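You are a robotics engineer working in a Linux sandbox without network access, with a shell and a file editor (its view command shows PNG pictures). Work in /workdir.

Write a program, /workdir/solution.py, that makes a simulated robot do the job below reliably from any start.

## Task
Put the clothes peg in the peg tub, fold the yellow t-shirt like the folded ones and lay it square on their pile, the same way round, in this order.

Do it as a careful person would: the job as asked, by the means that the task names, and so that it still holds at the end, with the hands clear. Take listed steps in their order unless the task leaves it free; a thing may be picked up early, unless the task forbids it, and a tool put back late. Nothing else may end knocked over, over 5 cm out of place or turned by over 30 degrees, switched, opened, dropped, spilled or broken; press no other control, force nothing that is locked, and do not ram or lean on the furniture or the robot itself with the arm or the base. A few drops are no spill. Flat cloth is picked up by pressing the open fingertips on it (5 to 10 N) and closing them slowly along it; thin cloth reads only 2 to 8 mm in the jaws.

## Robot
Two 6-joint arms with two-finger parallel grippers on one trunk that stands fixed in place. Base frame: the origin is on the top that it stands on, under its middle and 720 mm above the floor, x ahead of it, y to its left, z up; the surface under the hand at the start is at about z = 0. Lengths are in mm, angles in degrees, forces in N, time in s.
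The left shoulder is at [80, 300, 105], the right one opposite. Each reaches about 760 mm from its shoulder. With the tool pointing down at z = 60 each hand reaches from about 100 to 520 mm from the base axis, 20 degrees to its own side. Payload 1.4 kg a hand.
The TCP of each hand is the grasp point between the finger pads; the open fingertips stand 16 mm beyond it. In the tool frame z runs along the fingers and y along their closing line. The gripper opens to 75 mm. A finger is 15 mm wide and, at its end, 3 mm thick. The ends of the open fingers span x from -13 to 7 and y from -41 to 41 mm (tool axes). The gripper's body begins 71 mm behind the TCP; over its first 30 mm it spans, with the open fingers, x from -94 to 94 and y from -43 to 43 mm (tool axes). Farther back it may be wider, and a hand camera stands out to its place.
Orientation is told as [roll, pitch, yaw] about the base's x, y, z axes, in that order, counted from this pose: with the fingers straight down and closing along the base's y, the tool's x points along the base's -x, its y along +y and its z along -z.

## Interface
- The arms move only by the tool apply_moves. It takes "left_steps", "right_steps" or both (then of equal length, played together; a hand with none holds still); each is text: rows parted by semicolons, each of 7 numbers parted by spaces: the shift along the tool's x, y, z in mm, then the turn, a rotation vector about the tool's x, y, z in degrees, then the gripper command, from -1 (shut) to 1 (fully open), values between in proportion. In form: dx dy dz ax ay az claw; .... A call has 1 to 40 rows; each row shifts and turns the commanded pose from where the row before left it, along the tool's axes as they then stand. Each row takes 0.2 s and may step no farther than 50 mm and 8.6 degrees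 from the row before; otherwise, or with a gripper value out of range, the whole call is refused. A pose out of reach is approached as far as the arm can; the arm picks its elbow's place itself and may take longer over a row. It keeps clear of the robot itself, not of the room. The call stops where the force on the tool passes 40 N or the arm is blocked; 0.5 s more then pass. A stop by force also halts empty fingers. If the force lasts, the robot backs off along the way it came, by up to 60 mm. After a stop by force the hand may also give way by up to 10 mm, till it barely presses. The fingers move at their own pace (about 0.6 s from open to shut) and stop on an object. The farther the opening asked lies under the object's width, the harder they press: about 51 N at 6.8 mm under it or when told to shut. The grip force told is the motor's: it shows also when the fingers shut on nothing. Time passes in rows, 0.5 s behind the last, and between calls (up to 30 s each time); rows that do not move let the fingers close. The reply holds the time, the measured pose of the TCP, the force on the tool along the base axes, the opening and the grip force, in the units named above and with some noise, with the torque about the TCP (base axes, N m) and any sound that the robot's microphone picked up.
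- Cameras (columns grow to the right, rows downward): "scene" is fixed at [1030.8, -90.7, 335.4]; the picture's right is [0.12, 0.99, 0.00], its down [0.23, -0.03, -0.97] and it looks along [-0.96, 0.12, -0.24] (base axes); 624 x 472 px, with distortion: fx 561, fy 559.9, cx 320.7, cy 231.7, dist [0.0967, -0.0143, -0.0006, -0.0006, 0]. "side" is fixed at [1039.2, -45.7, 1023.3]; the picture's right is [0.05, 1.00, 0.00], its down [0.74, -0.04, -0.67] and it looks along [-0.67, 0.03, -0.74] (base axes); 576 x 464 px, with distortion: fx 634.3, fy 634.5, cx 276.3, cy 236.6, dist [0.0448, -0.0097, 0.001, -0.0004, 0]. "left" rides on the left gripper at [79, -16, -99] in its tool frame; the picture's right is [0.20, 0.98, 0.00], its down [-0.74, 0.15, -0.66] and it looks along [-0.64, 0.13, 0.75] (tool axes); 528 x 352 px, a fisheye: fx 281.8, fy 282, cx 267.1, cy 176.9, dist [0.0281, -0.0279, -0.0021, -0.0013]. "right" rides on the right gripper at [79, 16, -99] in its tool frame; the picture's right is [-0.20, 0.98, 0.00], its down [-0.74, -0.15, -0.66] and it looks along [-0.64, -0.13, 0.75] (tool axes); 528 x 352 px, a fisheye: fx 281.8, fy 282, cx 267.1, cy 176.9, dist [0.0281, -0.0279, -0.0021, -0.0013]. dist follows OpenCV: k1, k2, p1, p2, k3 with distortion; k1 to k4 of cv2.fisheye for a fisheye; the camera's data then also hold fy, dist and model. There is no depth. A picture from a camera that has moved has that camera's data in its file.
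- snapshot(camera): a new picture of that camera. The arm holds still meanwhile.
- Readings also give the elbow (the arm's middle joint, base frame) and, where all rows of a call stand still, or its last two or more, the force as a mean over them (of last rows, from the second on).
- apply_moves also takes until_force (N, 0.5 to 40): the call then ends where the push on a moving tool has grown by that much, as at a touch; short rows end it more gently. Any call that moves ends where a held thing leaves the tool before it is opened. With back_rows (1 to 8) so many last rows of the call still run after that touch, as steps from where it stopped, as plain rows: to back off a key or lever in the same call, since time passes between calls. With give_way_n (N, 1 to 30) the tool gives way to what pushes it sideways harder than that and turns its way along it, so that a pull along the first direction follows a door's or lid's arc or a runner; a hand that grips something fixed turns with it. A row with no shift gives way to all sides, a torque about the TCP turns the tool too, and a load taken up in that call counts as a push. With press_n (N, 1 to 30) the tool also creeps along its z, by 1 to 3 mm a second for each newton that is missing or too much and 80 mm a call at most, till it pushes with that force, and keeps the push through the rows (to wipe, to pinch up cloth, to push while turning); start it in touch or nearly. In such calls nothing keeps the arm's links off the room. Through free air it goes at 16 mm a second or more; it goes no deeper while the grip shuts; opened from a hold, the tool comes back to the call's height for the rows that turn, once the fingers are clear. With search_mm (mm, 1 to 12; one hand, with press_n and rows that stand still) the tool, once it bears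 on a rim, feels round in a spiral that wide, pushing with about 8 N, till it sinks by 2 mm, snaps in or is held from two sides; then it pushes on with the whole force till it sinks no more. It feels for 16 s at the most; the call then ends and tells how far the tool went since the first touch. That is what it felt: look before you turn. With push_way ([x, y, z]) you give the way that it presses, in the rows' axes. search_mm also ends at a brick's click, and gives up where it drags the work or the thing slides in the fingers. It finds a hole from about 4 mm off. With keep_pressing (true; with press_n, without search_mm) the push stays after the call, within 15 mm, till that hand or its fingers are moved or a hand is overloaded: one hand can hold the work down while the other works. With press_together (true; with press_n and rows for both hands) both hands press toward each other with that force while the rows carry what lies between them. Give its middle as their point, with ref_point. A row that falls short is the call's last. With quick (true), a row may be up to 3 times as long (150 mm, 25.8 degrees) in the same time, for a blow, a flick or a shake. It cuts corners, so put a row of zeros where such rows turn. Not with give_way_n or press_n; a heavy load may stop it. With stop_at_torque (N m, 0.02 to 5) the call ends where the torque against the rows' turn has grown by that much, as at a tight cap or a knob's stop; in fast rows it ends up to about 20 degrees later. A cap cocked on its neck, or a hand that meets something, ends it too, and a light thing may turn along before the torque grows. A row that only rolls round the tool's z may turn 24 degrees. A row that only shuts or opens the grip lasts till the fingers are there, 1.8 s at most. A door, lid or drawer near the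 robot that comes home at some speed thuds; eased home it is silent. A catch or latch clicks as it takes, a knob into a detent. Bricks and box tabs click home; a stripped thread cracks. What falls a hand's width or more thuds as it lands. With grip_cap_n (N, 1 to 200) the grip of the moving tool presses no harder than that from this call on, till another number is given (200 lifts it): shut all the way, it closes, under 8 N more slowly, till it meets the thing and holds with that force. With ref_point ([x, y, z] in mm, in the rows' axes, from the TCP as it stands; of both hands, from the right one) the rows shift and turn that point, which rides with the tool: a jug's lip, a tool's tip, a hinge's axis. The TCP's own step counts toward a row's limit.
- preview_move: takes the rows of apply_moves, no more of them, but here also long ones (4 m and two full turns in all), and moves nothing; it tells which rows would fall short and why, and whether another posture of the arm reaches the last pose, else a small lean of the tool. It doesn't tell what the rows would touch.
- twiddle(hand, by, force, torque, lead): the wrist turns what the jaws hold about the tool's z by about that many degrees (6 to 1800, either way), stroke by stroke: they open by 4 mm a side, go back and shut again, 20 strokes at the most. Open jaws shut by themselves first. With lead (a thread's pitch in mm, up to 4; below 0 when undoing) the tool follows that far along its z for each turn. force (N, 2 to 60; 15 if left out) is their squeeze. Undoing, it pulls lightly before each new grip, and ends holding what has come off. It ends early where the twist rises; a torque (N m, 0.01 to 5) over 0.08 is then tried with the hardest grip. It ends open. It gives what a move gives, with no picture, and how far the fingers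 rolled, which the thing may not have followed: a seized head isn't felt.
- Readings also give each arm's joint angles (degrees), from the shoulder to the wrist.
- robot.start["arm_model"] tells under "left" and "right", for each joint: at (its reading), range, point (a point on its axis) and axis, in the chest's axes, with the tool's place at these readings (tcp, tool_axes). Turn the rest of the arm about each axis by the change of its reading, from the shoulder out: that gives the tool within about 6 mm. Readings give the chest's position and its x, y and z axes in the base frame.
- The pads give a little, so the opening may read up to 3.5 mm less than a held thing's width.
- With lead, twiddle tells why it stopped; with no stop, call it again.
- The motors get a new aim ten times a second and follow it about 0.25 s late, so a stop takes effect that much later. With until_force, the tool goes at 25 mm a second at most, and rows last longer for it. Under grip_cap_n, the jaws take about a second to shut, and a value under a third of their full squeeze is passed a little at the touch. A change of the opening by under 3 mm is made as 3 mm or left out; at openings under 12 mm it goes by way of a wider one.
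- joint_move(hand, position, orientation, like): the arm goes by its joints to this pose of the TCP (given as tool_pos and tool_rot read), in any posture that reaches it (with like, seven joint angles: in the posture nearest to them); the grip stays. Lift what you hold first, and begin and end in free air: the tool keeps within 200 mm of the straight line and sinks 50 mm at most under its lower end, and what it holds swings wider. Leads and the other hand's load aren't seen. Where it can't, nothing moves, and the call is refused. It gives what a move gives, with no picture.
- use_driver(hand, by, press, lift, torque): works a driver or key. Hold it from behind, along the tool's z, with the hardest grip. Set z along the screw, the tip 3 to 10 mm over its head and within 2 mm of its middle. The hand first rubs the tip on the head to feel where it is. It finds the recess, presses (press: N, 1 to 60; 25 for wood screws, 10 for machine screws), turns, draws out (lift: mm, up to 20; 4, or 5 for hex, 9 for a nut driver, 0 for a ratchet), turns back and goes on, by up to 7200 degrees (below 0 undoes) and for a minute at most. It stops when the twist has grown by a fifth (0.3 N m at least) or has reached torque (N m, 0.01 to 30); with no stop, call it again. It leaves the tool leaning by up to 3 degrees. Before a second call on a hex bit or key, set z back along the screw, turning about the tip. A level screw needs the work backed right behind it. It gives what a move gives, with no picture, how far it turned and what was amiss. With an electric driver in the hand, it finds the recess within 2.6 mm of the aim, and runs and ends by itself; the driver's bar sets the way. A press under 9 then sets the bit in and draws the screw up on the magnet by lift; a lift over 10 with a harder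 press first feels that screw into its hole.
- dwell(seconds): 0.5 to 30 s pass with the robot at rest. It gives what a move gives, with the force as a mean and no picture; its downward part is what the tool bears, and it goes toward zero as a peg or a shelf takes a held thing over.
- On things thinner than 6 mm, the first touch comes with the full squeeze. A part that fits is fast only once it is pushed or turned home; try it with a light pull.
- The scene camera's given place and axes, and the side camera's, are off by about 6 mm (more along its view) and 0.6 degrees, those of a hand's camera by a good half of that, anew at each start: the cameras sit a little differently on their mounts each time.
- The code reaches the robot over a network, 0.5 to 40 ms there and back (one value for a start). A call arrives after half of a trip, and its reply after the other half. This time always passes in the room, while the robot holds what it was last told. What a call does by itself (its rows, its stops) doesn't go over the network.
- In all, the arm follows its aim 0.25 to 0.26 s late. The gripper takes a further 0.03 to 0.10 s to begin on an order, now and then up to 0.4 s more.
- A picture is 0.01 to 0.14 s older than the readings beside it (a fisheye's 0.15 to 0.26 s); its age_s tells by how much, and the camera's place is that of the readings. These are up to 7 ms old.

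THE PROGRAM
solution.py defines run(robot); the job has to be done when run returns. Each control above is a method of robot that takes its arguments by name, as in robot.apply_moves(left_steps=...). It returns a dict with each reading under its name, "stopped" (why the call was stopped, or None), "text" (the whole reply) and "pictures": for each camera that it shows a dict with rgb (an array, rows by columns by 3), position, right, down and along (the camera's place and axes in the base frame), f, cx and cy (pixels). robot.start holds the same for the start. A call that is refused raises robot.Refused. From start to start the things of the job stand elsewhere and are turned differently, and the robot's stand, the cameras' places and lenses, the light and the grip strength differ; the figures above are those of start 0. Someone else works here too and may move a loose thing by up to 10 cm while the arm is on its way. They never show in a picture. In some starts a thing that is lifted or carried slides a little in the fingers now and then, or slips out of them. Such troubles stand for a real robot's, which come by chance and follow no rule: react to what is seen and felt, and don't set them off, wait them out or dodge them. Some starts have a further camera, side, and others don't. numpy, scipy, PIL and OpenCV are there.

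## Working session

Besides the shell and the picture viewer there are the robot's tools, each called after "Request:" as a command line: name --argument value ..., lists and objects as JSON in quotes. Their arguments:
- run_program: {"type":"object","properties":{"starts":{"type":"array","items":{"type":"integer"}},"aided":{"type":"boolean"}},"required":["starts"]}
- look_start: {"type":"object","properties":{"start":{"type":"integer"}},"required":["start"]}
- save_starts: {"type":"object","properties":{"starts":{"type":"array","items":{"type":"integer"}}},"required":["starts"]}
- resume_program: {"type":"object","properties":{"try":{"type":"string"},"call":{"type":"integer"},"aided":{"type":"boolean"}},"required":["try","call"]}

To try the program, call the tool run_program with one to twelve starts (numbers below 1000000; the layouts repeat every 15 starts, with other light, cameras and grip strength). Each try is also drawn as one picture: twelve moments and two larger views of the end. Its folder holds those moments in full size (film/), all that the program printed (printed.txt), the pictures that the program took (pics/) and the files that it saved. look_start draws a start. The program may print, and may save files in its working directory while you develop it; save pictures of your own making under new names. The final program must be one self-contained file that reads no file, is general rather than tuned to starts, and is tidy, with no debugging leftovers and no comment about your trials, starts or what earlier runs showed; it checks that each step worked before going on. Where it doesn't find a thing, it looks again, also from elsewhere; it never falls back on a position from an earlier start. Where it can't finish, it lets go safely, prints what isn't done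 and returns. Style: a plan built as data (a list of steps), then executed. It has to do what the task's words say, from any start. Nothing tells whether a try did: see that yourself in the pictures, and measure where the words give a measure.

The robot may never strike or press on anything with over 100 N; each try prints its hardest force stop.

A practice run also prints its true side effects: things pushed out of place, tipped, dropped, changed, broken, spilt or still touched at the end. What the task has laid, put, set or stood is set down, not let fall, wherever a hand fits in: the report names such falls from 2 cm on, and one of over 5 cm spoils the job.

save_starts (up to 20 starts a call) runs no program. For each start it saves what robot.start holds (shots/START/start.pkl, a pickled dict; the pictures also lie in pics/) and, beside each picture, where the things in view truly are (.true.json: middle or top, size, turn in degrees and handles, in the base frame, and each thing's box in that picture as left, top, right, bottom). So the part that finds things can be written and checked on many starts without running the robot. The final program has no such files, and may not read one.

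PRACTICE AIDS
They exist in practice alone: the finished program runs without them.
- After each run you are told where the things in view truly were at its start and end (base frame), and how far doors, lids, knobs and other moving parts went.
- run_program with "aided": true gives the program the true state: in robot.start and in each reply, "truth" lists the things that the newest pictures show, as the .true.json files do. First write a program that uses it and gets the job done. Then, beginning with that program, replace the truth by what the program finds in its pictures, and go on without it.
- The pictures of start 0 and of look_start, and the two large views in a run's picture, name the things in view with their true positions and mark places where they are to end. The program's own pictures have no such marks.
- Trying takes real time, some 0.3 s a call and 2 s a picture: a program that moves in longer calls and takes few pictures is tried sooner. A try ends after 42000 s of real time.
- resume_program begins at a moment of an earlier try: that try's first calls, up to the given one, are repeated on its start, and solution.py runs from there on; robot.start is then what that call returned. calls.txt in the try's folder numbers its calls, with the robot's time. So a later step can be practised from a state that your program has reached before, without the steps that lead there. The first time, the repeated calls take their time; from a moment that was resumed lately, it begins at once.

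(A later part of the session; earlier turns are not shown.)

```bash
cd /workdir; cat dev/src/f_job.py; cat dev/harness.py; cat dev/dbg.py
```

```text
# ---------------------------------------------------------------- the job

SIDE = dict(left=1, right=-1)
# Joint readings, alike for both arms.
LOOK = np.array([-15, -12, 93, 74, 31, 78.0])
ASIDE = np.array([-40, -20, 70, 70, 90, 0.0])
SURVEY = ([-4, 13, 39, 36, 34, -103], [20, 28, 30, 80, 94, -107], [17, 10, 79, 83, 99, -88], [60, -29, 120, 72, 146, -109],
          [52, -36, 84, 59, 124, 110], [-55, -32, 74, 82, 91, 106], [-4, 30, 65, 81, 49, 96], LOOK)
FAST = dict(quick=True, speed=500)
BRISK = dict(quick=True, speed=300)
BED = Box(np.array([55.0, 0.0]), 0.0, np.zeros(2))  # where the shirt is spread: a frame at its hem
HELD, FIRM = 0.25, 1.75  # mm between the jaws that tell of cloth, and of a whole ridge of it


@dataclass
class Kind:
    """How a loose thing is told in the pictures."""
    name: str
    find: object
    colour: tuple
    level: float


PEG = Kind("clothes peg", find_peg, RED, PEG_HEIGHT / 2)
TUB = Kind("peg tub", find_tub, GREEN, TUB_HEIGHT)


@dataclass
class Nip:
    """A pinch at an edge: one finger stands on the cloth, the other sweeps the edge up to it."""
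    edge: np.ndarray
    inward: float
    heading: float  # of the ridge between the jaws, at right angles to `inward`
    depth: float = 26.0
    thick: float = 3.0
    level: float = 0.0  # of what the cloth lies on

    @property
    def opening(self):
        return self.depth + 14


class Robot:
    """What the hands can do, and what they have seen."""

    def __init__(self, robot):
        self.hands = Hands(robot)
        self.pictures = []
        self.table = self.pile = self.pile_home = self.tub = self.tub_home = None
        self.shirt = None  # the spread shirt: a frame at its hem
        self.slack = 0.0  # how much of its length lies in loose waves at the hem
        self.pack = None  # the folded shirt on the table
        self.under = 0.0  # the length of its lower half
        self.badge = self.print_at = BADGE  # where the print lies on top of the pile, and on the folded shirt

    def go(self, holding=(), **options):
        """Moves the hands named in the options; those in `holding` have to hold cloth after it."""
        ways = {hand: options.pop(hand) for hand in HANDS if hand in options}
        if not self.hands.move(ways, **options):
            near = all(last.tip is not None and norm(self.hands.tip(hand) - last.tip) < 30 for hand, (*_, last) in ways.items())
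            if self.hands.reading["stopped"] or not near:
                raise Trouble(f"a move was cut short ({self.hands.reading['stopped'] or 'out of reach'})")
        if options.get("fine") and not options.get("touching"):
            for hand, listed in ways.items():
                if self.hands.tip(hand)[2] > listed[-1].tip[2] + 12:
                    raise Trouble(f"something is in the way of the {hand} hand")
        for hand in holding:
            if self.hands.opening(hand) < HELD:
                raise Trouble(f"the {hand} hand holds no cloth")

    def go_both(self, pairs, **options):
        self.go(**dict(zip(HANDS, zip(*pairs))), **options)

    def view(self, hand, spot, height, offset=(0.0, 0.0), opening=None):
        joints = self.hands.vantage(hand, spot, height, self.table, offset,
                                    self.hands.aperture[hand] if opening is None else opening)
        self.go(**{hand: [Way(joints=joints, opening=opening)]}, rest=1, **FAST)
        return self.hands.picture(hand)

    def overlook(self):
        self.go(**{hand: [Way(joints=LOOK, opening=OPEN)] for hand in HANDS}, rest=1, **FAST)
        return [self.hands.picture(hand) for hand in HANDS]

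    def cloth(self, z=3.0):
        """The shirt's silhouette; where the usual look doesn't show it, the hands look at the table's ends."""
        pictures = self.overlook()
        for hand, side in SIDE.items():
            if not silhouettes(pictures, self.table, self.pile, z)[0]:
                pictures += [self.view(hand, np.array([300, side * 380, 0]), 450)]
        return Cloth(pictures, self.table, self.pile, z)

    def clearance(self, xy):
        """How much room the tub and the pile leave to the fingers."""
        return np.minimum(self.tub.outside(xy), self.pile.outside(xy) + 10)

    def stance(self, hand, nip):
        """The heading, tilt and lean for a nip that the arm reaches with its elbow well bent."""
        arm, side = self.hands.arms[hand], np.sign(wrap(nip.inward - nip.heading))
        turned, tilt, off = (a.ravel() for a in np.meshgrid(np.r_[-60:61:5.0], np.r_[-20:56:2.5], np.r_[-6:25:3.0]))
        lean = bearing([nip.opening, nip.thick]) + off
        tools = tool_axes(nip.heading + turned, tilt, side * lean)
        cost = np.abs(turned) + turned ** 2 / 40 + 0.4 * np.abs(tilt) + np.maximum(2.5 * off, -4 * off)
        for z in 0, 70:
            joints, margin = arm.inverse(at_height(nip.edge, nip.level + z) - tools @ TIP, tools)
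            cost += 30 * np.maximum(MARGIN + 2 - margin, 0) + 4 * np.maximum(42 - joints[:, 2] - arm.crook, 0)
        best = cost.argmin()
        return nip.heading + turned[best], tilt[best], side * lean[best]

    def nip(self, force=7.0, **nips):
        """Takes hold of the cloth's edge with one hand or both; gives each hand's heading and tilt."""
        if any(self.clearance(nip.edge) < 35 for nip in nips.values() if not nip.level):
            raise Trouble("the cloth lies too close to the tub or the pile")
        stances = {hand: self.stance(hand, nip) for hand, nip in nips.items()}

        def ways(*stages):
            listed = {}
            for hand, nip in nips.items():
                heading, tool = stances[hand][0], tool_axes(*stances[hand])
                inward = unit(heading + np.sign(wrap(nip.inward - nip.heading)) * 90)
                listed[hand] = []
                for z, opening, more in stages:
                    opening = opening or nip.opening
                    xy = nip.edge + inward * (nip.depth - opening / 2 - 2)
                    listed[hand].append(Way(at_height(xy, nip.level + z + dip(tool, opening)), tool, opening, **more))
            return listed

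        z, sweep = -1, int(np.ceil(max(nip.opening for nip in nips.values()) / 17))
        self.go(**ways((120, None, {}), (75, None, {})), **FAST)
        self.go(**ways((38, None, {})))
        for enough in FIRM, FIRM, HELD:
            self.go(**ways((15, None, {})), fine=True)
            swept = self.hands.move(ways((z + 2, None, dict(press=force - 1, rows=2)), (z, 12, dict(press=force, rows=sweep)),
                                         (z - 1, 4, dict(press=force))), fine=True, touching=True)
            nips = {hand: replace(nip, edge=nip.edge + 12 * swept * unit(nip.inward))
                    for hand, nip in nips.items() if not (swept and self.hands.opening(hand) > enough)}
            if not nips:
                return {hand: stance[:2] for hand, stance in stances.items()}
            z += -3 if swept else 3
            self.go(**{hand: [self.hands.shifted(hand, [0, 0, 6], opening=max(30, self.hands.opening(hand)), rows=2), listed[0]]
                       for hand, listed in ways((35, None, {})).items()}, speed=150)
        raise Trouble(f"the {min(nips)} hand caught no cloth")

    def let_go(self, hands=HANDS, away=(0.0, 0.0), opening=32.0, up=90.0):
        self.go(**{hand: [Way(opening=opening), self.hands.shifted(hand, at_height(np.multiply(away, [1, SIDE[hand]]), up))]
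                   for hand in hands}, **BRISK)

    def recover(self):
        """Sets down on the table whatever the hands still hold, lets go and lifts them clear."""
        hands, ways = self.hands, {}
        for hand in HANDS:
            tip = hands.tip(hand)
            if HELD < hands.opening(hand) < 30 and tip[2] > 45 and self.pile:
                xy = np.array([np.clip(tip[0], 240, 360), np.clip(tip[1], -200, min(200, pile_edge(self) - 120))])
                ways[hand] = [hands.aloft(hand, xy, z, 0) for z in (max(tip[2], 140), 45)]
        if ways:
            hands.move(ways, **BRISK)
        for hand in HANDS:
            up = max(0, 150 - hands.tip(hand)[2])
            hands.move({hand: [Way(opening=max(45, hands.opening(hand))), hands.shifted(hand, [0, 0, up])]}, grip_cap_n=200)


def look_round(job):
    """Checks the arms against their cameras and finds the table."""
    hands, pictures = job.hands, []
    job.go(**{hand: [hands.shifted(hand, [0, 0, 130])] for hand in HANDS})
    for joints in SURVEY:
        job.go(left=[Way(joints=joints)], right=[Way(joints=joints)], rest=2, **FAST)
        pictures += [hands.picture(hand) for hand in HANDS]
    calibrate(hands.arms, pictures)
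    job.table = find_table(pictures)
    job.pictures = pictures


def look_at_pile(job, rough):
    """Whether a closer look shows a rectangle with a print there; that is the top of the pile."""
    spot = at_height(rough.middle, rough.top)
    pictures = [job.view("left", spot, 380, offset) for offset in ((90, -150), (0, 0))]
    calibrate(job.hands.arms, job.pictures + pictures)
    for pile, fill in find_piles(pictures, job.table, level_of(pictures, rough)):
        badge = find_badge(pile.outside(GRID) < -25, coloured(pictures[1:], YELLOW, pile.top)[1])
        if fill > 0.76 and norm(pile.middle - rough.middle) < 130 and badge is not None and norm(pile.local(badge) - BADGE) < 40:
            job.pile = pile
            return True
    return False


def find_the_pile(job):
    for rough, _ in find_piles(job.pictures, job.table, 40.0):
        if look_at_pile(job, rough):
            job.go(left=[Way(joints=LOOK)], **FAST)
            return
    raise Trouble("the pile of folded t-shirts isn't to be seen")


def spot(job, kind, rough):
    """Looks at a thing from above, first where it is thought to be, then over the rest of the table."""
    spots = [] if rough is None else [(rough.middle, 280)]
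    for xy, height in spots + [((300, y), 450) for y in (-200, -400, 0)]:
        found = kind.find([job.view("right", at_height(xy, 0), height)], job.table)
        if found and norm(found.middle - xy) > 45:
            found = kind.find([job.view("right", at_height(found.middle, 0), 280)], job.table)
        if found:
            return found
    raise Trouble(f"the {kind.name} isn't to be seen")


def hover(job, kind, thing, ways):
    """Brings the right hand over a thing, and follows it if it has been moved meanwhile; gives its place."""
    for _ in range(4):
        job.go(right=ways(thing), rest=1, **FAST)
        if lies_in(job.hands.picture("right"), job.table, thing, kind.colour, kind.level):
            return thing
        thing = spot(job, kind, thing)
    raise Trouble(f"the {kind.name} isn't where it was seen")


def handy(job, hand, xy, heading, period):
    """The heading, of those that are as good, that suits the wrist best."""
    azimuth = job.hands.arms[hand].azimuth(xy)
    return azimuth + wrap(heading - azimuth, period)


def peg_in_tub(job, rough):
    """Finds the tub anew, and tells whether the peg lies in it."""
    job.tub = spot(job, TUB, rough)
    return lies_in(job.hands.picture("right"), job.table, replace(job.tub, size=job.tub.size - 20), RED, PEG.level)


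def put_peg_in_tub(job):
    hands = job.hands

    def over(box, period, z, opening=None):
        tool = tool_axes(handy(job, "right", box.middle, box.heading, period))
        tool = hands.arms["right"].within_reach(at_height(box.middle, 60), tool)[1]
        return Way(at_height(box.middle, z + dip(tool, 45)), tool, opening)

    job.go(right=[Way(opening=OPEN)], grip_cap_n=200)
    if peg_in_tub(job, job.tub or find_tub(job.pictures, job.table)):
        return
    peg = spot(job, PEG, find_peg(job.pictures, job.table))
    peg = hover(job, PEG, peg, lambda peg: [over(peg, 180, z, 60) for z in (130, 65)])
    job.go(right=[over(peg, 180, 35)])
    job.go(right=[over(peg, 180, 3)], fine=True, speed=120)
    job.go(right=[Way(opening=0)], grip_cap_n=15, touching=True)
    job.go(right=[hands.shifted("right", [0, 0, 110])])
    tub = hover(job, TUB, spot(job, TUB, job.tub), lambda tub: [over(tub, 90, 120)])
    if hands.opening("right") < 4:
        raise Trouble("the clothes peg isn't in the hand")
    job.go(right=[over(tub, 90, 75)])
    job.go(right=[over(tub, 90, 8)], fine=True, speed=120)
    job.go(right=[Way(opening=42), over(tub, 90, 110), Way(opening=OPEN)], grip_cap_n=200)
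    if not peg_in_tub(job, tub):
        raise Trouble("the clothes peg isn't in the tub")


def carry_tub(job, goal):
    """Carries the tub by a wall, and sets it down on a goal."""
    hands, hand, tub = job.hands, "right", job.tub
    goal, arm = goal.facing(tub.heading), hands.arms[hand]

    def grip(box, wall, flip, z, **more):
        return way(box.middle + (tub.size.mean() / 2 - 2) * unit(box.heading + wall), z, box.heading + wall + flip, **more)

    def ease(choice):
        ways = [grip(box, *choice, 45) for box in (tub, goal)]
        joints, margin = arm.inverse(np.array([w.tip - w.tool @ TIP for w in ways]), np.array([w.tool for w in ways]))
        return min(margin.min(), 25) - np.abs(joints[:, 5]).max() / 20

    choice = max(((wall, flip) for wall in (0, 90, 180, 270) for flip in (90, -90)), key=ease)
    tub = hover(job, TUB, tub, lambda found: [grip(found.facing(tub.heading), *choice, 125, opening=36)]).facing(tub.heading)
    job.tub_home = job.tub_home or tub
    job.go(**{hand: [grip(tub, *choice, 75)]})
    job.go(**{hand: [grip(tub, *choice, 28)]}, fine=True, speed=120)
    job.go(**{hand: [Way(opening=0)]}, grip_cap_n=25, touching=True)
    if hands.opening(hand) < HELD:
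        raise Trouble("the peg tub isn't in the hand")
    job.go(**{hand: [grip(tub, *choice, 42), grip(goal, *choice, 42)]}, speed=150)
    job.go(**{hand: [grip(goal, *choice, 27)]}, speed=80, fine=True, touching=True)
    job.go(**{hand: [Way(opening=30), grip(goal, *choice, 130), Way(opening=OPEN)]}, grip_cap_n=200)
    if not peg_in_tub(job, goal):
        raise Trouble("the clothes peg isn't in the tub")
    if norm(job.tub.middle - goal.middle) > 20 or abs(wrap(job.tub.heading - goal.heading, 90)) > 15:
        raise Trouble("the peg tub doesn't stand where it should")


def make_room(job):
    """Sets the tub aside, in the table's front right corner."""
    corner = replace(job.table, middle=job.table.corners(-62)[1])
    if norm(job.tub.middle - corner.middle) > 25:
        carry_tub(job, corner)


def put_tub_back(job):
    if job.tub_home:
        job.tub = spot(job, TUB, job.tub)
        if norm(job.tub.middle - job.tub_home.middle) > 15 or abs(wrap(job.tub.heading - job.tub_home.heading, 90)) > 10:
            carry_tub(job, job.tub_home)

# ---- dev harness: steps with saved states
RESUME=None
def pack(v): return ('Box',v.__dict__) if isinstance(v,Box) else v
def unpack(v): return Box(**v[1]) if isinstance(v,tuple) and len(v)==2 and isinstance(v[0],str) and v[0]=='Box' else v
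def save_state(job,name):
    h=job.hands
    st=dict(start={k:v for k,v in h.robot.start.items() if k in('arm_model','chest position')},errors={k:a.errors for k,a in h.arms.items()},
            command=h.command,settled=h.settled,lag=h.lag,aperture=h.aperture,mounts=h.mounts,ncall=NCALL[0],things=dict(THINGS),
            attrs={k:pack(v) for k,v in job.__dict__.items() if k not in('hands','pics','pictures')})
    pickle.dump(st,open(f'state_{NCALL[0]:03d}_{name}.pkl','wb'))
def make_job(robot,cls):
    if RESUME is None: return cls(Spy(robot))
    import base64,zlib
    st=pickle.loads(zlib.decompress(base64.b64decode(RESUME))); THINGS.update(st['things']); NCALL[0]=st['ncall']
    spy=Spy(robot,{**st['start'],**robot.start,'pictures':{h:dict(rgb=0,position=[0]*3,right=[0]*3,down=[0]*3,along=[0]*3,f=1,cx=1,cy=1) for h in HANDS}})
    if 'left_tool_pos' not in spy.start: spy.start.update({k:v for k,v in robot.dwell(seconds=0.5).items() if k!='pictures'}); NCALL[0]+=1; note(spy.start)
    job=cls(spy); h=job.hands
    for k in HANDS: h.arms[k].errors=st['errors'][k]
    h.command,h.settled,h.lag,h.aperture,h.mounts=st['command'],st['settled'],st['lag'],st['aperture'],st['mounts']; job.__dict__.update({k:unpack(v) for k,v in st['attrs'].items()})
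    return job
def play(robot,steps):
    job=make_job(robot,Robot)
    try:
        for f in steps:
            say('==',f.__name__); f(job); save_state(job,f.__name__)
    except Exception:
        import traceback; say('FAILED',traceback.format_exc()[-700:])
    finally: dump(job)


import time, pickle, sys
LOG=open('log.txt','w'); T0=time.time(); THINGS={}; NCALL=[0]; REC=[]; CL=[]
def say(*a): LOG.write(' '.join(map(str,a))+'\n'); LOG.flush()
def I(v): return str(np.round(np.array(v,float)).astype(int).tolist()).replace(' ','')
def note(r):
    for t in r.get('truth') or []:
        n=t['name']
        if n.startswith('folded'): n+=str(int(t['centre'][2]//21))
        THINGS[n]=t
class Spy:
    def __init__(s,robot,start=None): s.r=robot; s.start=start or robot.start; s.Refused=robot.Refused; note(robot.start)
    def __getattr__(s,n):
        def f(**k):
            r=getattr(s.r,n)(**k); NCALL[0]+=1; note(r); return r
        return f
_move=Hands.move
def move(self,ways,*a,**k):
    t=self.reading['clock']; ok=_move(self,ways,*a,**k); L=self.reading; s=THINGS.get('yellow t-shirt'); f=sys._getframe(1)
    while f.f_code.co_name in('go','go_both'): f=f.f_back
    def one(h):
        p,R=self.pose(h); y=R[:,1]; w=[w for w in ways[h] if w.tip is not None]
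        return f"|{h[0]} {I(self.tip(h))}"+(f"e{I(self.tip(h)-w[-1].tip)}" if w else '')+f" h{self.heading(h):.0f} t{np.degrees(np.arccos(-R[2,2])):.0f} lv{np.degrees(np.arcsin(y[2])):.0f} F{I(L[h+'_ft_force'])} op{L[h+'_opening']}"
    say(f"[{NCALL[0]} {time.time()-T0:.0f}s {L['clock']:.0f}+{L['clock']-t:.1f}] {f.f_code.co_name}",*[x[:170] for x in L['text'].split('\n') if not x.startswith(('stops so far','left_','right_','left joints','right joints','chest','clock'))],*[one(h) for h in ways],*(['T',I(np.array(s['own_corners']+[s['neck']]))] if s and f.f_code.co_name in('overlook','view','stretch') else []))
    if f.f_code.co_name.startswith(SNAP) and ok: snap(self)
    return ok
SNAP=()
Hands.move=move
_pic=Hands.picture
def picture(self,hand):
    p=_pic(self,hand); p.call=NCALL[0]; p.truth=dict(THINGS); REC.append(p); return p
Hands.picture=picture
def dump(job):
    pickle.dump(dict(pics=[p.__dict__ for p in REC],errors={h:job.hands.arms[h].errors for h in HANDS},boxes={k:v.__dict__ for k,v in job.__dict__.items() if isinstance(v,Box)}),open('rec.pkl','wb'))
def snap(hands):
    try: hands.robot.snapshot(camera='side')
    except Exception as e: hands.robot.snapshot(camera='scene')
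```

```bash
cd /workdir; cat dev/src/g_spread.py; cat dev/x1.py
```

```text
# ---------------------------------------------------------------- spreading the shirt

HELD_AT = 25.0  # from the hem to where a nip at its corner holds
COLUMN = 146.0  # how far the fingertips keep from the axis of their arm's column
CREASE, HEM_CREASE = 100.0, 114.0  # from the middle line to where the sleeves and the hem's corners are folded in


def front(job, y=0.0):
    """The x of the table's front edge."""
    return np.interp(y, *job.table.corners()[1:3].T[::-1])


def table_end(job, frame, across=0.0):
    """How far along a frame the table reaches."""
    x, y = frame.point(0, across)
    return (front(job, y) - x) / unit(frame.heading)[0]


def pile_edge(job):
    """The y at which the pile begins."""
    return job.pile.corners()[:, 1].min()


def other(hand):
    return HANDS[1 - HANDS.index(hand)]


def cramped(job, xy):
    """By how much the tub, the pile and the table's edge leave too little room for a nip at some points."""
    return np.maximum(45 - job.clearance(xy), 0) + np.maximum(xy[:, 0] + 25 - front(job, xy[:, 1]), 0)


def corner_nip(job, hand, cloth, corner, depth=38.0, thick=3.0):
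    corner = cloth.rim[(np.linalg.norm(cloth.rim - corner, axis=1) + 10 * cramped(job, cloth.rim)).argmin()]
    inward = bearing(cloth.around(corner, 55) - corner)
    return Nip(corner, inward, handy(job, hand, corner, inward + 90, 180), depth, thick)


def take_up(job, **nips):
    """Nips the shirt and lifts it a little."""
    hands, stances = job.hands, job.nip(**nips)
    job.go(**{hand: [hands.aloft(hand, hands.tip(hand), 120, stances[hand][0])] for hand in nips}, holding=nips, **BRISK)


def fetch_corner(job, hand, cloth, corner):
    """One hand draws a corner to where the other one reaches it."""
    hands, goal = job.hands, np.array([min(390, front(job) - 70), -SIDE[hand] * 60])
    take_up(job, **{hand: corner_nip(job, hand, cloth, corner)})
    path = (goal + [-30, SIDE[hand] * 110], 170), (goal, 20)
    job.go(**{hand: [hands.aloft(hand, xy, z, hands.heading(hand)) for xy, z in path]}, holding=[hand], **BRISK)
    job.let_go([hand], away=(0, -20), opening=45)
    cloth = job.cloth()
    tips = cloth.tips()
    return cloth, tips[np.linalg.norm(tips - goal, axis=1).argmin()]


def take_far_end(job, holder):
    """One hand draws the shirt out into a band; the other one takes the band's end."""
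    hands, side, taker = job.hands, SIDE[holder], other(holder)
    x, first = min(310, front(job) - 140), min(-side * 130, pile_edge(job) - 110)
    last = min(290, pile_edge(job)) if side > 0 else first - 390
    path = (first + side * 70, 380), (first, 590), (first + side * 80, 520), (last, 600 - 0.9 * abs(last - first))
    job.go(**{holder: [hands.aloft(holder, (x, y), z, -side * 30) for y, z in path]}, holding=[holder], **BRISK)
    pictures = []
    for y in first + side * np.array([50, 220]):
        pictures.append(job.view(taker, np.array([x, y, 0]), 380, (0, -side * 50)))
        if patches(coloured(pictures, YELLOW, 3.0, job.pile)[0], 15000):
            break
    band = Cloth(pictures, job.table, job.pile)
    take_up(job, **{taker: corner_nip(job, taker, band, band.outermost(-side * 115), 30)})


def level_pair(job, frame, along, z, span, turned=0.0):
    """Waypoints for both hands abreast; a hand that passes its arm's column keeps clear of it."""
    pair = []
    for hand, side in SIDE.items():
        ahead, beside = frame.local(job.hands.arms[hand].base) - [along, 0]
        out = min(span / 2, side * beside - np.sqrt(COLUMN ** 2 - ahead ** 2)) if abs(ahead) < COLUMN else span / 2
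        pair.append(job.hands.aloft(hand, frame.point(along, side * out), z, frame.heading - side * turned))
    return pair


def stretch(job, frame, along, z, turned, step, give):
    """Draws the hands apart till the cloth holds them back; gives the span at which it is just taut."""
    hands = job.hands
    span = min(norm(hands.tip("left") - hands.tip("right")), 440)
    job.go_both([level_pair(job, frame, 330, 320, span - 20, turned), level_pair(job, frame, along, z, span - 10, turned)],
                holding=HANDS, **BRISK)
    for span in np.r_[span + step:640:step]:
        job.go_both([level_pair(job, frame, along, z, span, turned)], holding=HANDS, touching=True, speed=150)
        got = norm(hands.tip("left") - hands.tip("right"))
        if span - got > give:
            break
    return got - give / 3


def brink(job, frame):
    """How far along a frame the shirt hangs clear of the table."""
    return min(500, table_end(job, frame) + 20)


def draw_on(job, frame, span, length, end, far, turns, dragged):
    """Hangs the shirt beyond the table's front edge and draws it on, till the hands are at `end` along the frame.

    Its lower end, `length` under the hands, is dragged some way and comes to lie at `far`."""
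    start = brink(job, frame)
    alongs = np.linspace(start - 100, end, 7)
    path = [(start, length + 55), (start, start + length - far - dragged),
            *zip(alongs, np.maximum(alongs + length - far - (dragged - 25) * np.linspace(0.8, 0, 7), 14)), (end, 14)]
    job.go_both([level_pair(job, frame, along, z, span, np.interp(along, [end + 85, start], turns[::-1])) for along, z in path],
                holding=HANDS, quick=True, speed=220)


def ends_frame(job):
    """The line on which a shirt that is held by two ends clears the pile."""
    return replace(BED, middle=BED.point(0, min(25, pile_edge(job) - 305)))


def span_of_ends(job):
    return stretch(job, ends_frame(job), 295, 420, 0, 30, 26)


def lay_by_ends(job, span, holder):
    """Lays down the shirt that hangs by two ends; if these lie too close together, `holder` takes another one first."""
    frame, base = ends_frame(job), job.hands.arms["left"].base
    if span < 460:
        job.go(**{holder: [Way(opening=OPEN), Way(), Way(joints=ASIDE)]}, **FAST)
        take_far_end(job, other(holder))
        span = span_of_ends(job)
    beside_base = min(abs(base[1] - span / 2 - side * frame.middle[1]) for side in (1, -1))
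    end = max(base[0] - BED.middle[0] + np.sqrt(max(185 ** 2 - beside_base ** 2, 0)), 15)
    draw_on(job, frame, span, 370, end, table_end(job, frame) - 30, (0, 0), 50)
    job.let_go(away=(-5, 5), opening=36)
    return "ends"


def lay_from_heap(job, cloth, holder, misses):
    """One hand takes a corner on the right, another one after each miss; the other hand takes the end that then trails."""
    corner = cloth.outermost(-90 + (0, -40, 40)[misses % 3], 1)
    if job.hands.arms[holder].radius(corner) > 540:
        cloth, corner = fetch_corner(job, other(holder), cloth, corner)
    job.go(**{other(holder): [Way(joints=ASIDE)]}, **FAST)
    take_up(job, **{holder: corner_nip(job, holder, cloth, corner, *((38, 3), (52, 12))[misses % 2])})
    take_far_end(job, holder)
    return lay_by_ends(job, span_of_ends(job), holder)


def take_corners(job, cloth, corners):
    corners = sorted(corners, key=lambda xy: -xy[1])
    take_up(job, **{hand: corner_nip(job, hand, cloth, corner, 34) for hand, corner in zip(HANDS, corners)})


def lay_by_corners(job):
    """Lays down the shirt that hangs by two corners; their span tells whether they are the hem's."""
    span = span_of_ends(job)
    return lay_by_hem(job) if 285 < span < 365 else lay_by_ends(job, span, "left")


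def lay_by_hem(job):
    """Lays down the shirt that hangs by its hem, with the collar away from the robot, and folds the corners in.

    What the table is too short for comes to lie in waves at the hem."""
    hands, length = job.hands, LENGTH + 10 - HELD_AT
    span = stretch(job, BED, brink(job, BED), length + 50, 95, 15, 15)
    if span > 360:
        return lay_by_ends(job, span_of_ends(job), "left")
    job.slack = max(length - 10 - table_end(job, BED), 0)
    draw_on(job, BED, span, length, 15, 15 + length - job.slack, (95, 150), 110)
    held_at = HELD_AT + job.slack
    job.shirt = replace(BED, middle=(hands.tip("left") + hands.tip("right"))[:2] / 2 - [held_at, 0])
    for hand in HANDS:
        turn_in_corner(job, hand, held_at, span / 2)
    return "hem"


def turn_in_corner(job, hand, along, out):
    """A hand takes the corner that it holds over the crease, slantwise, so as not to pull at the sleeve."""
    frame, radius, side = job.shirt, out - HEM_CREASE, SIDE[hand]

    def at(angle, z, beyond=0.0, **more):
        share = angle / 180
        xy = frame.point(along + 18 * share, side * (HEM_CREASE + radius * unit(angle)[0] - beyond))
        tool = swung(swung(tool_axes(-side * (150 + 25 * share)), -side * 90, 25 * share), 180, 15 * share)
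        return Way(at_height(xy, z), turn_z(frame.heading) @ tool, **more)

    job.go(**{hand: [at(45, 12 + 0.55 * radius), at(90, 12 + 0.85 * radius), at(135, 16 + 0.55 * radius), at(180, 22)]},
           holding=[hand], speed=150)
    job.go(**{hand: [at(180, 20, opening=24), at(180, 24, 8), at(180, 85, 5), way((240, side * 190), 190, -side * 120)]}, **BRISK)


def follow(job, cloth):
    """Brings the shirt's frame up to date by its neck; tells whether that shows where it should."""
    frame, collar, misfit = cloth.collar(job.shirt)
    found = misfit < 5 and -38 < collar - LENGTH < 28 + job.slack and abs(frame.heading) < 8.5
    if found:
        job.shirt = replace(frame, middle=frame.point(collar - LENGTH, 0))
    return found


def lies_spread(job, cloth):
    """Whether the shirt lies with its back up, at its full length and width, and with both shoulders out."""
    if cloth.face < 0 or not follow(job, cloth):
        return False
    frame = job.shirt
    return all(side * frame.local(cloth.crossing(frame.point(LENGTH - down, 0), frame.heading + side * 90))[1] > 135
               for down in (70, 140, 210) for side in (1, -1))


def partners(cloth):
    """After a lay by two ends: one of them and a loose corner, which most likely are both the hem's or both the sleeves'.

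    A free corner of the hem shows as a point with a straight edge to the nearer end. A free sleeve
    is slim and lies far from the other one, which makes the fuller end."""
    ends = [cloth.outermost(toward, 1) for toward in (-100, 100)]
    line = replace(BED, middle=np.mean(ends, 0), heading=bearing(ends[1] - ends[0]) - 90)
    tips = [tip for tip in cloth.tips() if line.local(tip)[0] > 55 and min(norm(tip - end) for end in ends) > 90]
    if not tips:
        return None
    point = max(tips, key=lambda tip: line.local(tip)[0])
    near, far = sorted(ends, key=lambda end: norm(end - point))
    crooked = np.abs(sample(cloth.depth, np.linspace(point, 0.3 * point + 0.7 * near, 15))).mean()
    if 230 < norm(near - point) < min(340, norm(far - point) - 40) and crooked < 24 and cloth.filling(point, 100) < 0.31:
        return point, near

    def like_sleeves(pair):
        tip, end = pair
        return norm(tip - end) + 0.7 * line.local(tip)[0] + 800 * cloth.filling(end, 110) - 700 * cloth.filling(tip, 100)

    return max(product(tips, ends), key=like_sleeves)


def next_lay(job, cloth, laid, misses):
    """Takes the shirt up in the way that suits how it lies, and lays it down; tells by what it was held."""
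    hem = cloth.hem()
    if hem and misses < 2:
        take_corners(job, cloth, hem.point(0, np.array([-0.5, 0.5]) * hem.size[1]))
        return lay_by_hem(job)
    shoulders = [cloth.outermost(toward, 1) for toward in (70, -70)]
    corners = partners(cloth) if laid == "ends" else shoulders if laid == "hem" and cloth.face > 0 else None
    if corners and misses < 2:
        take_corners(job, cloth, corners)
        return lay_by_corners(job)
    return lay_from_heap(job, cloth, "left" if laid == "hem" and not misses else "right", misses)


def spread_shirt(job):
    """A lay by two ends frees the hem; a lay by the hem spreads the rest."""
    laid, misses, before, job.pack = None, 0, None, None
    for _ in range(14):
        cloth = job.cloth()
        if misses and (cloth.mask ^ before).sum() > 0.25 * before.sum():
            laid = None
        if laid == "hem" and lies_spread(job, cloth):
            return
        try:
            laid, misses = next_lay(job, cloth, laid, misses), 0
        except Trouble as trouble:
            print(f"The t-shirt is taken up anew: {trouble}.")
            misses, before = misses + 1, cloth.mask
            job.recover()
    raise Trouble("the t-shirt doesn't lie spread out")

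SNAP=('draw_on_pile','take_off_pile')
BUDGET=5400; FORCED=[1]
def print(*a): say('P:',*[str(x)[:130] for x in a])
def late():
    if time.time()-T0>BUDGET: raise SystemError('enough')
_nl=next_lay
def next_lay(job,c,laid,k):
    h=c.hem(); say('fit',laid,'face',c.face,'hem',h and (I(h.middle),round(h.heading),round(h.size[1]))); late()
    save_state(job,'lay')
    return _nl(job,c,laid,k)
_fo=follow
def follow(job,c):
    f,l,m=c.collar(job.shirt); ok=_fo(job,c); o=job.shirt.local(c.rim); say(f'neck {f.heading-job.bed.heading:.1f}deg {l:.0f} sd{m:.1f}',int(ok),'w',I([o[:,1].min(),o[:,1].max()]),'foot',round(o[:,0].min())); return ok
def tbox(heading):
    t=THINGS['yellow t-shirt']; return Box.round(np.array(t['corners'])[:,:2]).facing(heading),t
_fp=find_pack
def find_pack(job):
    c,p=_fp(job); o=p.outside(c.rim)
    if sys._getframe(1).f_code.co_name=='check_pack':
        b,t=tbox(p.heading); say('pack',I(p.middle),round(p.heading),I(p.size),'out',I([o.min(),o.max()]),'badge',c.badge is not None and I(p.local(c.badge)),'true',I(b.size),'top',t['top_z'])
    job.seen=p; return c,p
_bc=best_course
def best_course(job,pack):
    global course
    _c=course; L=[]
    def course(*a): r=_c(*a); L.append(a[2:]); return r
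    r=_bc(job,pack); course=_c; say('bends',I(L[-1])); return r
def look(job):
    spot=at_height(job.pile.middle,job.pile.top)
    job.view('left',spot,430,opening=0); job.view('left',spot,150,(150,-200),opening=0)
    s=THINGS['folded yellow t-shirt2']; s0=THINGS['folded yellow t-shirt1']; f=Box(np.array(s['centre'][:2]),s['yaw']-90,np.array([244,215.])); b,t=tbox(f.heading)
    say('ONPILE',I(f.local(b.middle)),round(b.heading-f.heading),I(b.size),I(f.local(np.array(t['corners']))),'neck',I(f.local(np.array(t['neck']))),'top',t['top_z'],'slab',I(job.pile.local(f.middle)),round(f.heading-job.pile.heading))
    if FORCED[0]: FORCED[0]-=1; raise Trouble('forced')
PLAN[-1].action=look
_st=stretch
def stretch(job,*a):
    s=_st(job,*a); say('span',round(s)); return s
_at=attempt
def attempt(job,action):
    say('==',action.__name__); ok=_at(job,action); save_state(job,action.__name__); return ok
def whole(job):
    try: say(execute(job,PLAN))
    except SystemError: say('ENOUGH')
    say(execute(job,TIDY_UP))
```

```bash
cd /workdir; cat dev/src/b_hands.py; cat dev/src/e_shirt.py; grep -n "" runs/063_start174/log.txt | tail -40 | cut -c1-330
```

```text
@dataclass
class Way:
    """A waypoint: where the fingertips and the tool's axes truly are to be, or else joint readings."""
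    tip: object = None
    tool: object = None
    opening: float = None
    joints: object = None
    press: float = 0.0  # N, downward
    rows: int = 1


def way(xy, z, heading, tilt=0.0, lean=0.0, roll=0.0, **more):
    return Way(at_height(xy, z), tool_axes(heading, tilt, lean, roll), **more)


def width(opening):
    """The opening to command: a narrow one shuts the jaws."""
    return min(opening, OPEN) if opening >= SHUT else 0.0


def split_rows(rows, parts):
    """The same motion, with each row cut into so many equal parts."""
    return np.array([np.r_[Rotation.from_rotvec(-row[3:] * k / n, degrees=True).apply(row[:3]), row[3:]] / n
                     for row, n in zip(rows, parts) for k in range(n)])


class Hands:
    """Moves both hands through waypoints and takes pictures with their cameras."""

    def __init__(self, robot):
        self.robot = robot
        self.reading = dict(robot.start)
        chest = np.array(robot.start["chest position"])
        self.arms = {h: Arm(robot.start["arm_model"][h], chest) for h in HANDS}
        self.command = {h: self.read(h) for h in HANDS}
        self.settled = {h: 1 for h in HANDS}
        self.mounts = {h: self.mount(h, Picture(robot.start["pictures"][h])) for h in HANDS}
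        self.lag = {h: np.zeros(6) for h in HANDS}
        self.aperture = {h: OPEN for h in HANDS}

    def read(self, hand):
        angles = Rotation.from_euler("xyz", self.reading[hand + "_tool_rot"], degrees=True)
        return np.array(self.reading[hand + "_tool_pos"], float), angles.as_matrix() @ DOWN

    def mount(self, hand, picture):
        """The camera's place and axes in the tool frame."""
        tcp, tool = self.read(hand)
        return (picture.position - tcp) @ tool, picture.axes @ tool

    def joints(self, hand):
        return np.array(self.reading[hand + "_joint angles"])[self.arms[hand].used]

    def pose(self, hand):
        return self.arms[hand].true_pose(*self.read(hand))

    def tip(self, hand):
        tcp, tool = self.pose(hand)
        return tcp + tool @ TIP

    def heading(self, hand):
        """The heading of the closing line, counted from the arm's azimuth so as not to wrap."""
        tcp, tool = self.pose(hand)
        azimuth = self.arms[hand].azimuth(tcp)
        return azimuth + wrap(bearing(tool[:, 1]) - 90 - azimuth)

    def opening(self, hand):
        return self.reading[hand + "_opening"]

    def shifted(self, hand, shift, **more):
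        """A waypoint beside the hand's present place."""
        return Way(self.tip(hand) + shift, self.pose(hand)[1], **more)

    def aloft(self, hand, xy, z, heading, **more):
        """A waypoint with the fingers swung outward as far as suits the height."""
        swing = np.interp(z, [40, 220, 400, 480, 600], [0, 28, 62, 80, 95])
        return Way(at_height(xy, z), swung(tool_axes(heading), self.arms[hand].azimuth(xy), swing), **more)

    def target(self, hand, way, fine):
        """The pose to command for a waypoint."""
        arm = self.arms[hand]
        if way.joints is not None:
            return arm.forward(way.joints)[:2]
        tip, tool = way.tip, way.tool
        tcp, leaned = arm.within_reach(tip - tool @ TIP, tool)
        tcp, tool = arm.read_pose(tcp + (tool - leaned) @ TIP, leaned)
        extra = self.lag[hand] * fine
        if way.press:
            joints = arm.inverse(tcp, tool)[0]
            give = arm.yielding(joints, tip, [0, 0, -way.press])
            extra = extra + np.r_[give[:3] + np.cross(give[3:], tcp - tip), give[3:]]
        return arm.within_reach(tcp + extra[:3], Rotation.from_rotvec(extra[3:]).as_matrix() @ tool)

    def stretch(self, hand, start, end, way, count):
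        """The rows that lead from one pose to the next."""
        arm = self.arms[hand]
        first, last = arm.inverse(*start)[0], arm.inverse(*end)[0]
        poses = [arm.blend(start, end, share) if way.joints is None else arm.forward(first + (last - first) * share)
                 for share in np.arange(1, count) / count]
        poses = [start, *poses, end]
        return np.array([np.r_[a[1].T @ (b[0] - a[0]), np.degrees(rotation_vector(a[1].T @ b[1]))]
                         for a, b in zip(poses, poses[1:])])

    def move(self, ways, speed=230.0, rest=0, fine=False, touching=False, **options):
        """Plays the waypoints of one or both hands together; tells whether they got through.

        With `fine` the hands also make up for the lag that their last free move left."""
        for _ in range(4):
            rows, marks = self.rows(ways, speed, fine, options.get("quick"))
            for hand in ways:
                rows[hand] += [[0.0] * 6 + [self.aperture[hand]]] * rest
            ended = self.play(rows, options)
            for hand in ways:
                self.take_stock(hand, ended is None, fine or touching, touching)
            if ended is None:
                return True
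            done = int(np.searchsorted(marks, ended, "right"))
            if self.reading["stopped"] or done == len(marks):
                return not self.reading["stopped"]
            ways = {hand: listed[done:] for hand, listed in ways.items()}
        return False

    def rows(self, ways, speed, fine, quick):
        """Each hand's rows for the waypoints, and the number of the row that ends each waypoint."""
        limits = (148.0, 25.5) if quick else (49.5, 8.5)
        rows, counts = {h: [] for h in ways}, []
        for together in zip(*ways.values()):
            ends, count = {}, max(way.rows for way in together)
            for hand, way in zip(ways, together):
                ends[hand] = self.command[hand]
                self.arms[hand].opening = width(max(self.aperture[hand], way.opening or 0))
                if way.tip is not None or way.joints is not None:
                    ends[hand] = self.target(hand, way, fine)
                count = max(count, int(np.ceil(norm(ends[hand][0] - self.command[hand][0]) / (speed * 0.2))))
            for _ in range(3):
                steps = {h: self.stretch(h, self.command[h], ends[h], way, count) for h, way in zip(ways, together)}
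                excess = np.max([np.linalg.norm(s.reshape(-1, 2, 3), axis=2) / limits for s in steps.values()], (0, 2))
                if excess.max() <= 1:
                    break
                count = max(count + 1, int(np.ceil(excess.sum())))
            steps = {h: split_rows(s, np.maximum(np.int32(np.ceil(excess)), 1)) for h, s in steps.items()}
            count = max(map(len, steps.values()))
            counts.append(count)
            for hand, way in zip(ways, together):
                before = self.aperture[hand]
                self.aperture[hand] = before if way.opening is None else way.opening
                openings = np.linspace(before, self.aperture[hand], count + 1)[1:]
                rows[hand] += np.c_[steps[hand], openings if way.rows > 1 else [openings[-1]] * count].tolist()
                self.command[hand], self.arms[hand].opening = ends[hand], OPEN
        return rows, np.cumsum(counts)

    def play(self, rows, options):
        """Sends the rows; gives the number of the row that ended them early, if one did."""
        for first in range(0, max(map(len, rows.values())), 40):
            steps = {hand + "_steps": "; ".join(
                " ".join(f"{v:.3f}" for v in [*row[:6], 2 * width(row[6]) / OPEN - 1])
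                for row in listed[first:first + 40]) for hand, listed in rows.items()}
            self.reading = self.robot.apply_moves(**steps, **options)
            short = re.search(r"out of reach.*?rows? (\d+)", self.reading["text"])
            if short or self.reading["stopped"]:
                return first + (int(short[1]) if short else 0)
        return None

    def take_stock(self, hand, through, biased, touching):
        """Keeps track of the commanded pose, which the robot doesn't tell, and of the hand's lag behind it."""
        tcp, tool = self.read(hand)
        if not through:
            self.command[hand], self.settled[hand], self.lag[hand] = (tcp, tool), 1, np.zeros(6)
            return
        command_tcp, command_tool = self.command[hand]
        lag = np.r_[command_tcp - tcp, rotation_vector(command_tool @ tool.T)]
        if not biased:
            self.settled[hand] += 1
            drift = lag / self.settled[hand]
            self.command[hand] = command_tcp - drift[:3], Rotation.from_rotvec(-drift[3:]).as_matrix() @ command_tool
            lag = lag - drift
        if not touching:
            self.lag[hand] = lag

    def vantage(self, hand, spot, height, table, offset, opening):
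        """Joint readings that put the camera over a spot, with the spot clear of the fingers in its picture."""
        arm, (position, axes) = self.arms[hand], self.mounts[hand]
        eye = at_height(spot[:2] + np.asarray(offset), spot[2] + height)
        gaze = (spot - eye) / norm(spot - eye)
        aim = [0, -0.3, 1] if opening > 50 else [-0.55, -0.25, 1]
        tool = Rotation.align_vectors([gaze], [aim @ axes])[0]
        tools = (Rotation.from_rotvec(np.radians(np.r_[0:360:6])[:, None] * gaze) * tool).as_matrix()
        tcps = eye - tools @ position
        joints, margin = arm.inverse(tcps, tools)
        wrists = tcps - tools @ arm.hand
        to_wall = np.min([table.size[1] / 2 - table.local(points)[:, 1] for points in (tcps, wrists)], 0)
        cost = np.abs(joints - self.joints(hand)).max(1) + 50 * np.maximum(MARGIN + 5 - margin, 0) + 5 * np.maximum(150 - to_wall, 0)
        best = cost.argmin()
        return arm.inverse(*arm.within_reach(tcps[best], tools[best]))[0]

    def picture(self, hand):
        """A picture of a hand's camera, with the camera where it truly is."""
        picture = Picture(self.robot.snapshot(camera=hand)["pictures"][hand])
        picture.joints, picture.hand = self.joints(hand), hand
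        picture.correct(self.arms[hand].error(picture.joints, picture.position, camera=True))
        picture.free = clear_of_fingers(picture, *self.pose(hand), self.opening(hand))
        return picture


def clear_of_fingers(picture, tcp, tool, opening):
    """The pixels that the camera's own gripper doesn't hide."""
    finger = np.array([[8, 0, 16], [-13, 0, 16], [8, 4, 16], [-13, 4, 16], [9, 22, -66], [-30, -4, -58], [-30, 22, -66]])
    parts = [(finger + [0, opening / 2, 0]) * [1, side, 1] for side in (1, -1)]
    hidden = np.zeros(picture.rgb.shape[:2], np.uint8)
    for part in parts:
        pixels = picture.project(tcp + part @ tool.T)
        cv2.fillConvexPoly(hidden, cv2.convexHull(np.int32(pixels[pixels[:, 0] > -50])), 1)
    height, width = hidden.shape
    hidden[int(0.83 * height):, int(0.15 * width):int(0.85 * width)] = 1
    return cv2.dilate(hidden, cv2.getStructuringElement(cv2.MORPH_ELLIPSE, (17, 17))) == 0


# ---------------------------------------------------------------- seeing the shirt

LENGTH, HALF_WIDTH = 483.0, 174.0
BADGE = np.array([22.0, -6.0])  # where the round print lies on a folded shirt
# Where a sleeve is taken hold of: along the shirt from its hem, and out from its middle line.
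SLEEVE = np.array([[250, 180], [290, 215], [330, 228], [370, 228]], float)
# The top edge: out from the middle line, and how far it there lies under the collar's tips.
NECK = np.array([[0, 24, 40, 54, 66, 120], [10, 8, 4, 0, 9, 32]])


def silhouettes(pictures, table, pile, z):
    """The large yellow patches on the table beside the pile, and where the pictures show no yellow."""
    shown, bare = coloured(pictures, YELLOW, z, beside=pile)
    near = np.abs(table.local(GRID)[..., 1]) < table.size[1] / 2
    return patches(cv2.morphologyEx(np.uint8(shown & near), cv2.MORPH_OPEN, disc(3)), 8000), bare


def find_badge(cloth, blue):
    """The middle of the round print on a shirt's front, if it shows."""
    prints = patches(cv2.morphologyEx(np.uint8(cloth & blue), cv2.MORPH_CLOSE, disc(6)), 1200)
    return GRID[prints[0]].mean(0) if prints else None


class Cloth:
    """The shirt's silhouette on the table."""

    def __init__(self, pictures, table, pile, z=3.0, near=None):
        found, bare = silhouettes(pictures, table, pile, z)
        if not found:
            raise Trouble("the t-shirt isn't to be seen")
        self.mask = found[0] if near is None else min(found, key=lambda patch: norm(GRID[patch].mean(0) - near))
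        self.badge = find_badge(self.mask, bare)
        self.face = 1 if self.badge is None else -1  # 1 where the back is up
        self.depth = ndimage.gaussian_filter(
            CELL * (ndimage.distance_transform_edt(self.mask) - ndimage.distance_transform_edt(~self.mask)), 1.0)
        cells = max(cv2.findContours(np.uint8(self.mask), cv2.RETR_EXTERNAL, cv2.CHAIN_APPROX_NONE)[0], key=len)[:, 0, ::-1]
        self.rim = cells * CELL + CORNER

    def around(self, xy, radius):
        """The middle of the cloth within a radius."""
        points = GRID[self.mask]
        return points[np.linalg.norm(points - xy, axis=1) < radius].mean(0)

    def filling(self, xy, radius):
        """The share of a disc that the cloth covers."""
        return (np.linalg.norm(GRID[self.mask] - xy, axis=1) < radius).sum() * CELL ** 2 / (np.pi * radius ** 2)

    def outermost(self, toward, slack=12.0):
        """The corner, or the middle of the edge, that lies farthest toward a bearing."""
        reach = self.rim @ unit(toward)
        near = np.linalg.norm(self.rim - self.rim[reach.argmax()], axis=1) < 110
        chosen = self.rim[near & (reach > reach.max() - slack)]
        return chosen[np.abs((chosen - chosen.mean(0)) @ unit(toward + 90)).argmin()]

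    def tips(self):
        """The points where the silhouette sticks out."""
        filling = sample(ndimage.gaussian_filter(np.float32(self.mask), 22 / CELL), self.rim)
        return self.rim[(filling == ndimage.minimum_filter1d(filling, 31, mode="wrap")) & (filling < 0.4)]

    def crossing(self, start, toward, reach=400):
        """Where a line from a point on the cloth leaves it."""
        line = start + np.r_[0:reach:1.0][:, None] * unit(toward)
        return line[np.argmax(np.r_[sample(self.depth, line)[:-1] < 0, True])]

    def rectangle(self, heading):
        """The rectangle that most of the rim follows."""
        rough = Box.round(self.rim).facing(heading)
        fit = optimize.least_squares(lambda p: Box(p[:2], p[2], p[3:]).outside(self.rim),
                                     np.r_[rough.middle, rough.heading, rough.size], loss="soft_l1", f_scale=4).x
        return Box(fit[:2], fit[2], fit[3:])

    def hem(self):
        """A straight edge as long as the hem, with square corners: a frame at its middle, headed into the cloth."""
        found = []
        for first, second in permutations(self.tips(), 2):
            width = norm(second - first)
            hem = Box((first + second) / 2, wrap(bearing(second - first) - 90), np.array([0, width]))
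            edge = np.r_[hem.point(0, np.linspace(-0.5, 0.5, 12) * width), hem.point(np.r_[20:90:15], width / 2),
                         hem.point(np.r_[20:90:15], -width / 2)]
            off = np.abs(sample(self.depth, edge)).mean()
            if 280 < width < 385 and off < 14 and sample(self.depth, hem.point(50, 0)) > 25 and unit(hem.heading)[0] < -0.9:
                found.append((off, hem))
        return min(found, key=lambda item: item[0])[1] if found else None

    def collar(self, frame):
        """Turns a frame at the hem toward the neck; gives it, how far off the collar is, and the neck's misfit."""
        found = [(frame, 0.0, np.inf)]
        for heading in frame.heading + np.r_[-12:12.1:0.25]:
            turned = replace(frame, heading=heading)
            along, across = turned.local(self.rim).T
            near = (along > 300) & (np.abs(across) < 85)
            if near.sum() > 60:
                tops = along[near] + np.interp(np.abs(across[near]), *NECK)
                slope = np.clip(np.polyfit(across[near], tops, 1)[0], -0.08, 0.08)
                found.append((turned, tops.mean(), np.std(tops - slope * across[near])))
        return min(found, key=lambda item: item[2])
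32:[157 694s 212+1.4] push_pile |l [134,567,-6]e[0,0,3] h164 t18 lv0 F[-1,5,4] op74.9
33:[158 700s 215+3.3] push_pile |l [175,530,-3]e[-1,-1,-3] h172 t18 lv-0 F[1,3,-1] op74.9
34:[159 701s 217+1.6] push_pile |l [246,528,190]e[0,3,0] h172 t19 lv-2 F[-2,2,2] op74.9
35:[160 701s 217+0.7] top_of_pile |r [270,-476,377] h-44 t57 lv4 F[-1,0,-1] op22.4
36:[161 703s 220+3.0] view |l [387,507,294] h-89 t36 lv20 F[-2,1,-2] op0.0 T [[178,-80,4],[224,32,9],[258,-35,27],[280,-31,12],[167,2,5]]
37:TOP rim [-114,-96] [117,116] out 10 rect [2,9] -2 [221,203] badge [23,-1]
38:SEEN [319,525] -10 true [319,556]-11 [313,549]-8 [314,531]-8
39:PUSH [319,525] -10 -> [300,256] -14
40:[163 706s 223+2.7] push_pile |l [334,676,117]e[1,1,2] h79 t14 lv-6 F[-8,-11,-6] op74.9 |r [270,-476,377] h-44 t57 lv4 F[-1,0,-1] op22.4
41:[164 707s 224+1.1] push_pile |l [335,675,67]e[1,-1,2] h80 t6 lv-3 F[-8,-10,-4] op74.9
42:[165 708s 226+1.4] push_pile |l [332,675,-5]e[-1,-1,4] h80 t0 lv-0 F[1,5,4] op74.9
43:[166 718s 231+5.1] push_pile |l [318,390,-2]e[-2,1,-3] h76 t17 lv0 F[-4,-4,0] op74.9
44:[167 719s 232+1.6] push_pile |l [311,324,188]e[1,1,-2] h75 t22 lv-19 F[3,3,4] op74.9
45:[168 720s 233+0.7] top_of_pile |r [270,-476,377] h-44 t57 lv4 F[0,-1,0] op22.4
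46:[169 722s 236+2.7] view |l [321,186,292] h-156 t37 lv19 F[0,4,-6] op0.0 T [[178,-80,4],[224,32,9],[258,-35,27],[280,-31,12],[167,2,5]]
47:TOP rim [-129,-108] [104,105] out 16 rect [-10,1] 3 [222,200] badge [11,-5]
48:SEEN [289,258] -12 true [291,279]-12 [286,279]-9 [287,261]-10
49:== lay_on_pile
50:[171 724s 236+0.9] find_pack |r [270,-476,378] h-44 t57 lv4 F[0,0,-1] op22.4
51:[172 724s 238+1.3] view |l [261,-89,288] h-186 t37 lv18 F[2,-3,4] op0.0 T [[178,-80,4],[224,32,9],[258,-35,27],[280,-31,12],[167,2,5]]
52:[174 727s 241+3.0] lay_on_pile |l [339,186,329] h95 t63 lv-37 F[-1,-4,-4] op0.0
53:   in pile [[-64,-393,11],[154,-379,24],[137,-160,16],[-92,-202,2],[-73,-276,5]] tips [[64,-64],[111,-728]]
54:[176 729s 243+1.9] nip |l [218,82,79]e[0,-1,1] h-6 t6 lv-6 F[1,0,3] op58.5 |r [197,-108,82]e[0,3,4] h-6 t6 lv6 F[3,0,4] op58.5
55:[177 730s 243+0.7] nip |l [219,82,42]e[1,0,1] h-6 t6 lv-6 F[1,-1,4] op58.5 |r [198,-109,46]e[1,2,4] h-6 t6 lv6 F[3,4,3] op58.5
56:[178 733s 244+0.7] nip |l [218,83,18]e[0,0,0] h-6 t6 lv-6 F[1,-1,2] op58.5 |r [197,-111,17]e[0,0,-1] h-6 t6 lv6 F[0,3,3] op58.5
57:[179 759s 246+2.0] nip |l [215,61,1]e[-1,5,2] h-6 t6 lv-6 F[0,4,11] op7.8 |r [200,-87,2]e[0,-2,4] h-6 t6 lv6 F[0,-5,14] op6.0
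58:[180 796s 249+3.1] lay_on_pile |l [345,47,262]e[-3,-2,-1] h-9 t30 lv-8 F[-6,5,-10] op7.0 |r [332,-102,264]e[-1,2,1] h-3 t30 lv9 F[6,2,7] op3.4
59:   in pile [[81,-359,266],[158,-362,207],[185,-135,205],[66,-175,164],[86,-269,218]] tips [[94,-201],[107,-349]]
60:[182 830s 252+3.2] lay_on_pile |l [423,309,274]e[-1,-2,-1] h-12 t31 lv1 F[-2,0,-4] op7.0 |r [393,157,272]e[-2,-3,-2] h-5 t54 lv35 F[-1,-3,-3] op3.4
61:   in pile [[89,-86,269],[150,-104,244],[221,126,219],[81,87,240],[111,5,230]] tips [[126,71],[122,-84]]
62:[184 863s 255+2.8] lay_on_pile |l [257,344,122]e[2,-2,2] h-14 t21 lv-19 F[0,0,2] op7.0 |r [229,196,119]e[4,0,-1] h-9 t21 lv19 F[4,10,5] op3.4
63:   in pile [[-96,63,106],[5,-123,81],[166,14,13],[70,132,86],[-81,10,94]] tips [[-44,77],[-46,-74]]
64:[186 879s 256+1.2] lay_on_pile |l [241,350,74]e[3,0,1] h-12 t20 lv-20 F[1,0,4] op7.0 |r [209,200,72]e[1,1,-1] h-12 t20 lv20 F[5,12,3] op3.4
65:   in pile [[-116,66,69],[-4,-128,68],[165,16,16],[61,131,87],[-106,12,64]] tips [[-61,79],[-66,-74]]
66:[188 901s 259+2.2] lay_on_pile |l [244,392,155]e[-2,2,-4] h-15 t15 lv-7 F[0,3,1] op37.7 |r [194,158,164]e[-5,-1,5] h-12 t20 lv20 F[-4,-9,-6] op37.7
67:   in pile [[-101,-88,76],[133,-67,82],[71,126,85],[-94,108,71],[-110,18,64]] tips [[-65,121],[-74,-118]]
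68:== checked
69:[190 903s 261+2.0] top_of_pile |r [267,-474,377] h-45 t57 lv4 F[2,0,5] op37.7
70:[191 904s 263+2.2] view |l [303,187,310] h-162 t37 lv19 F[0,-4,5] op0.0 T [[410,218,18],[243,320,70],[300,267,63],[275,190,63],[182,298,64]]
71:ONPILE rim [-122,-125] [144,137] out 32 rect [13,7] 2 [244,239] badge [1,15] was [20,3] |true [[-101,-88],[133,-67],[71,126],[-94,108]] neck [-110,18] top 133.0 slab [-2,2] 2
```

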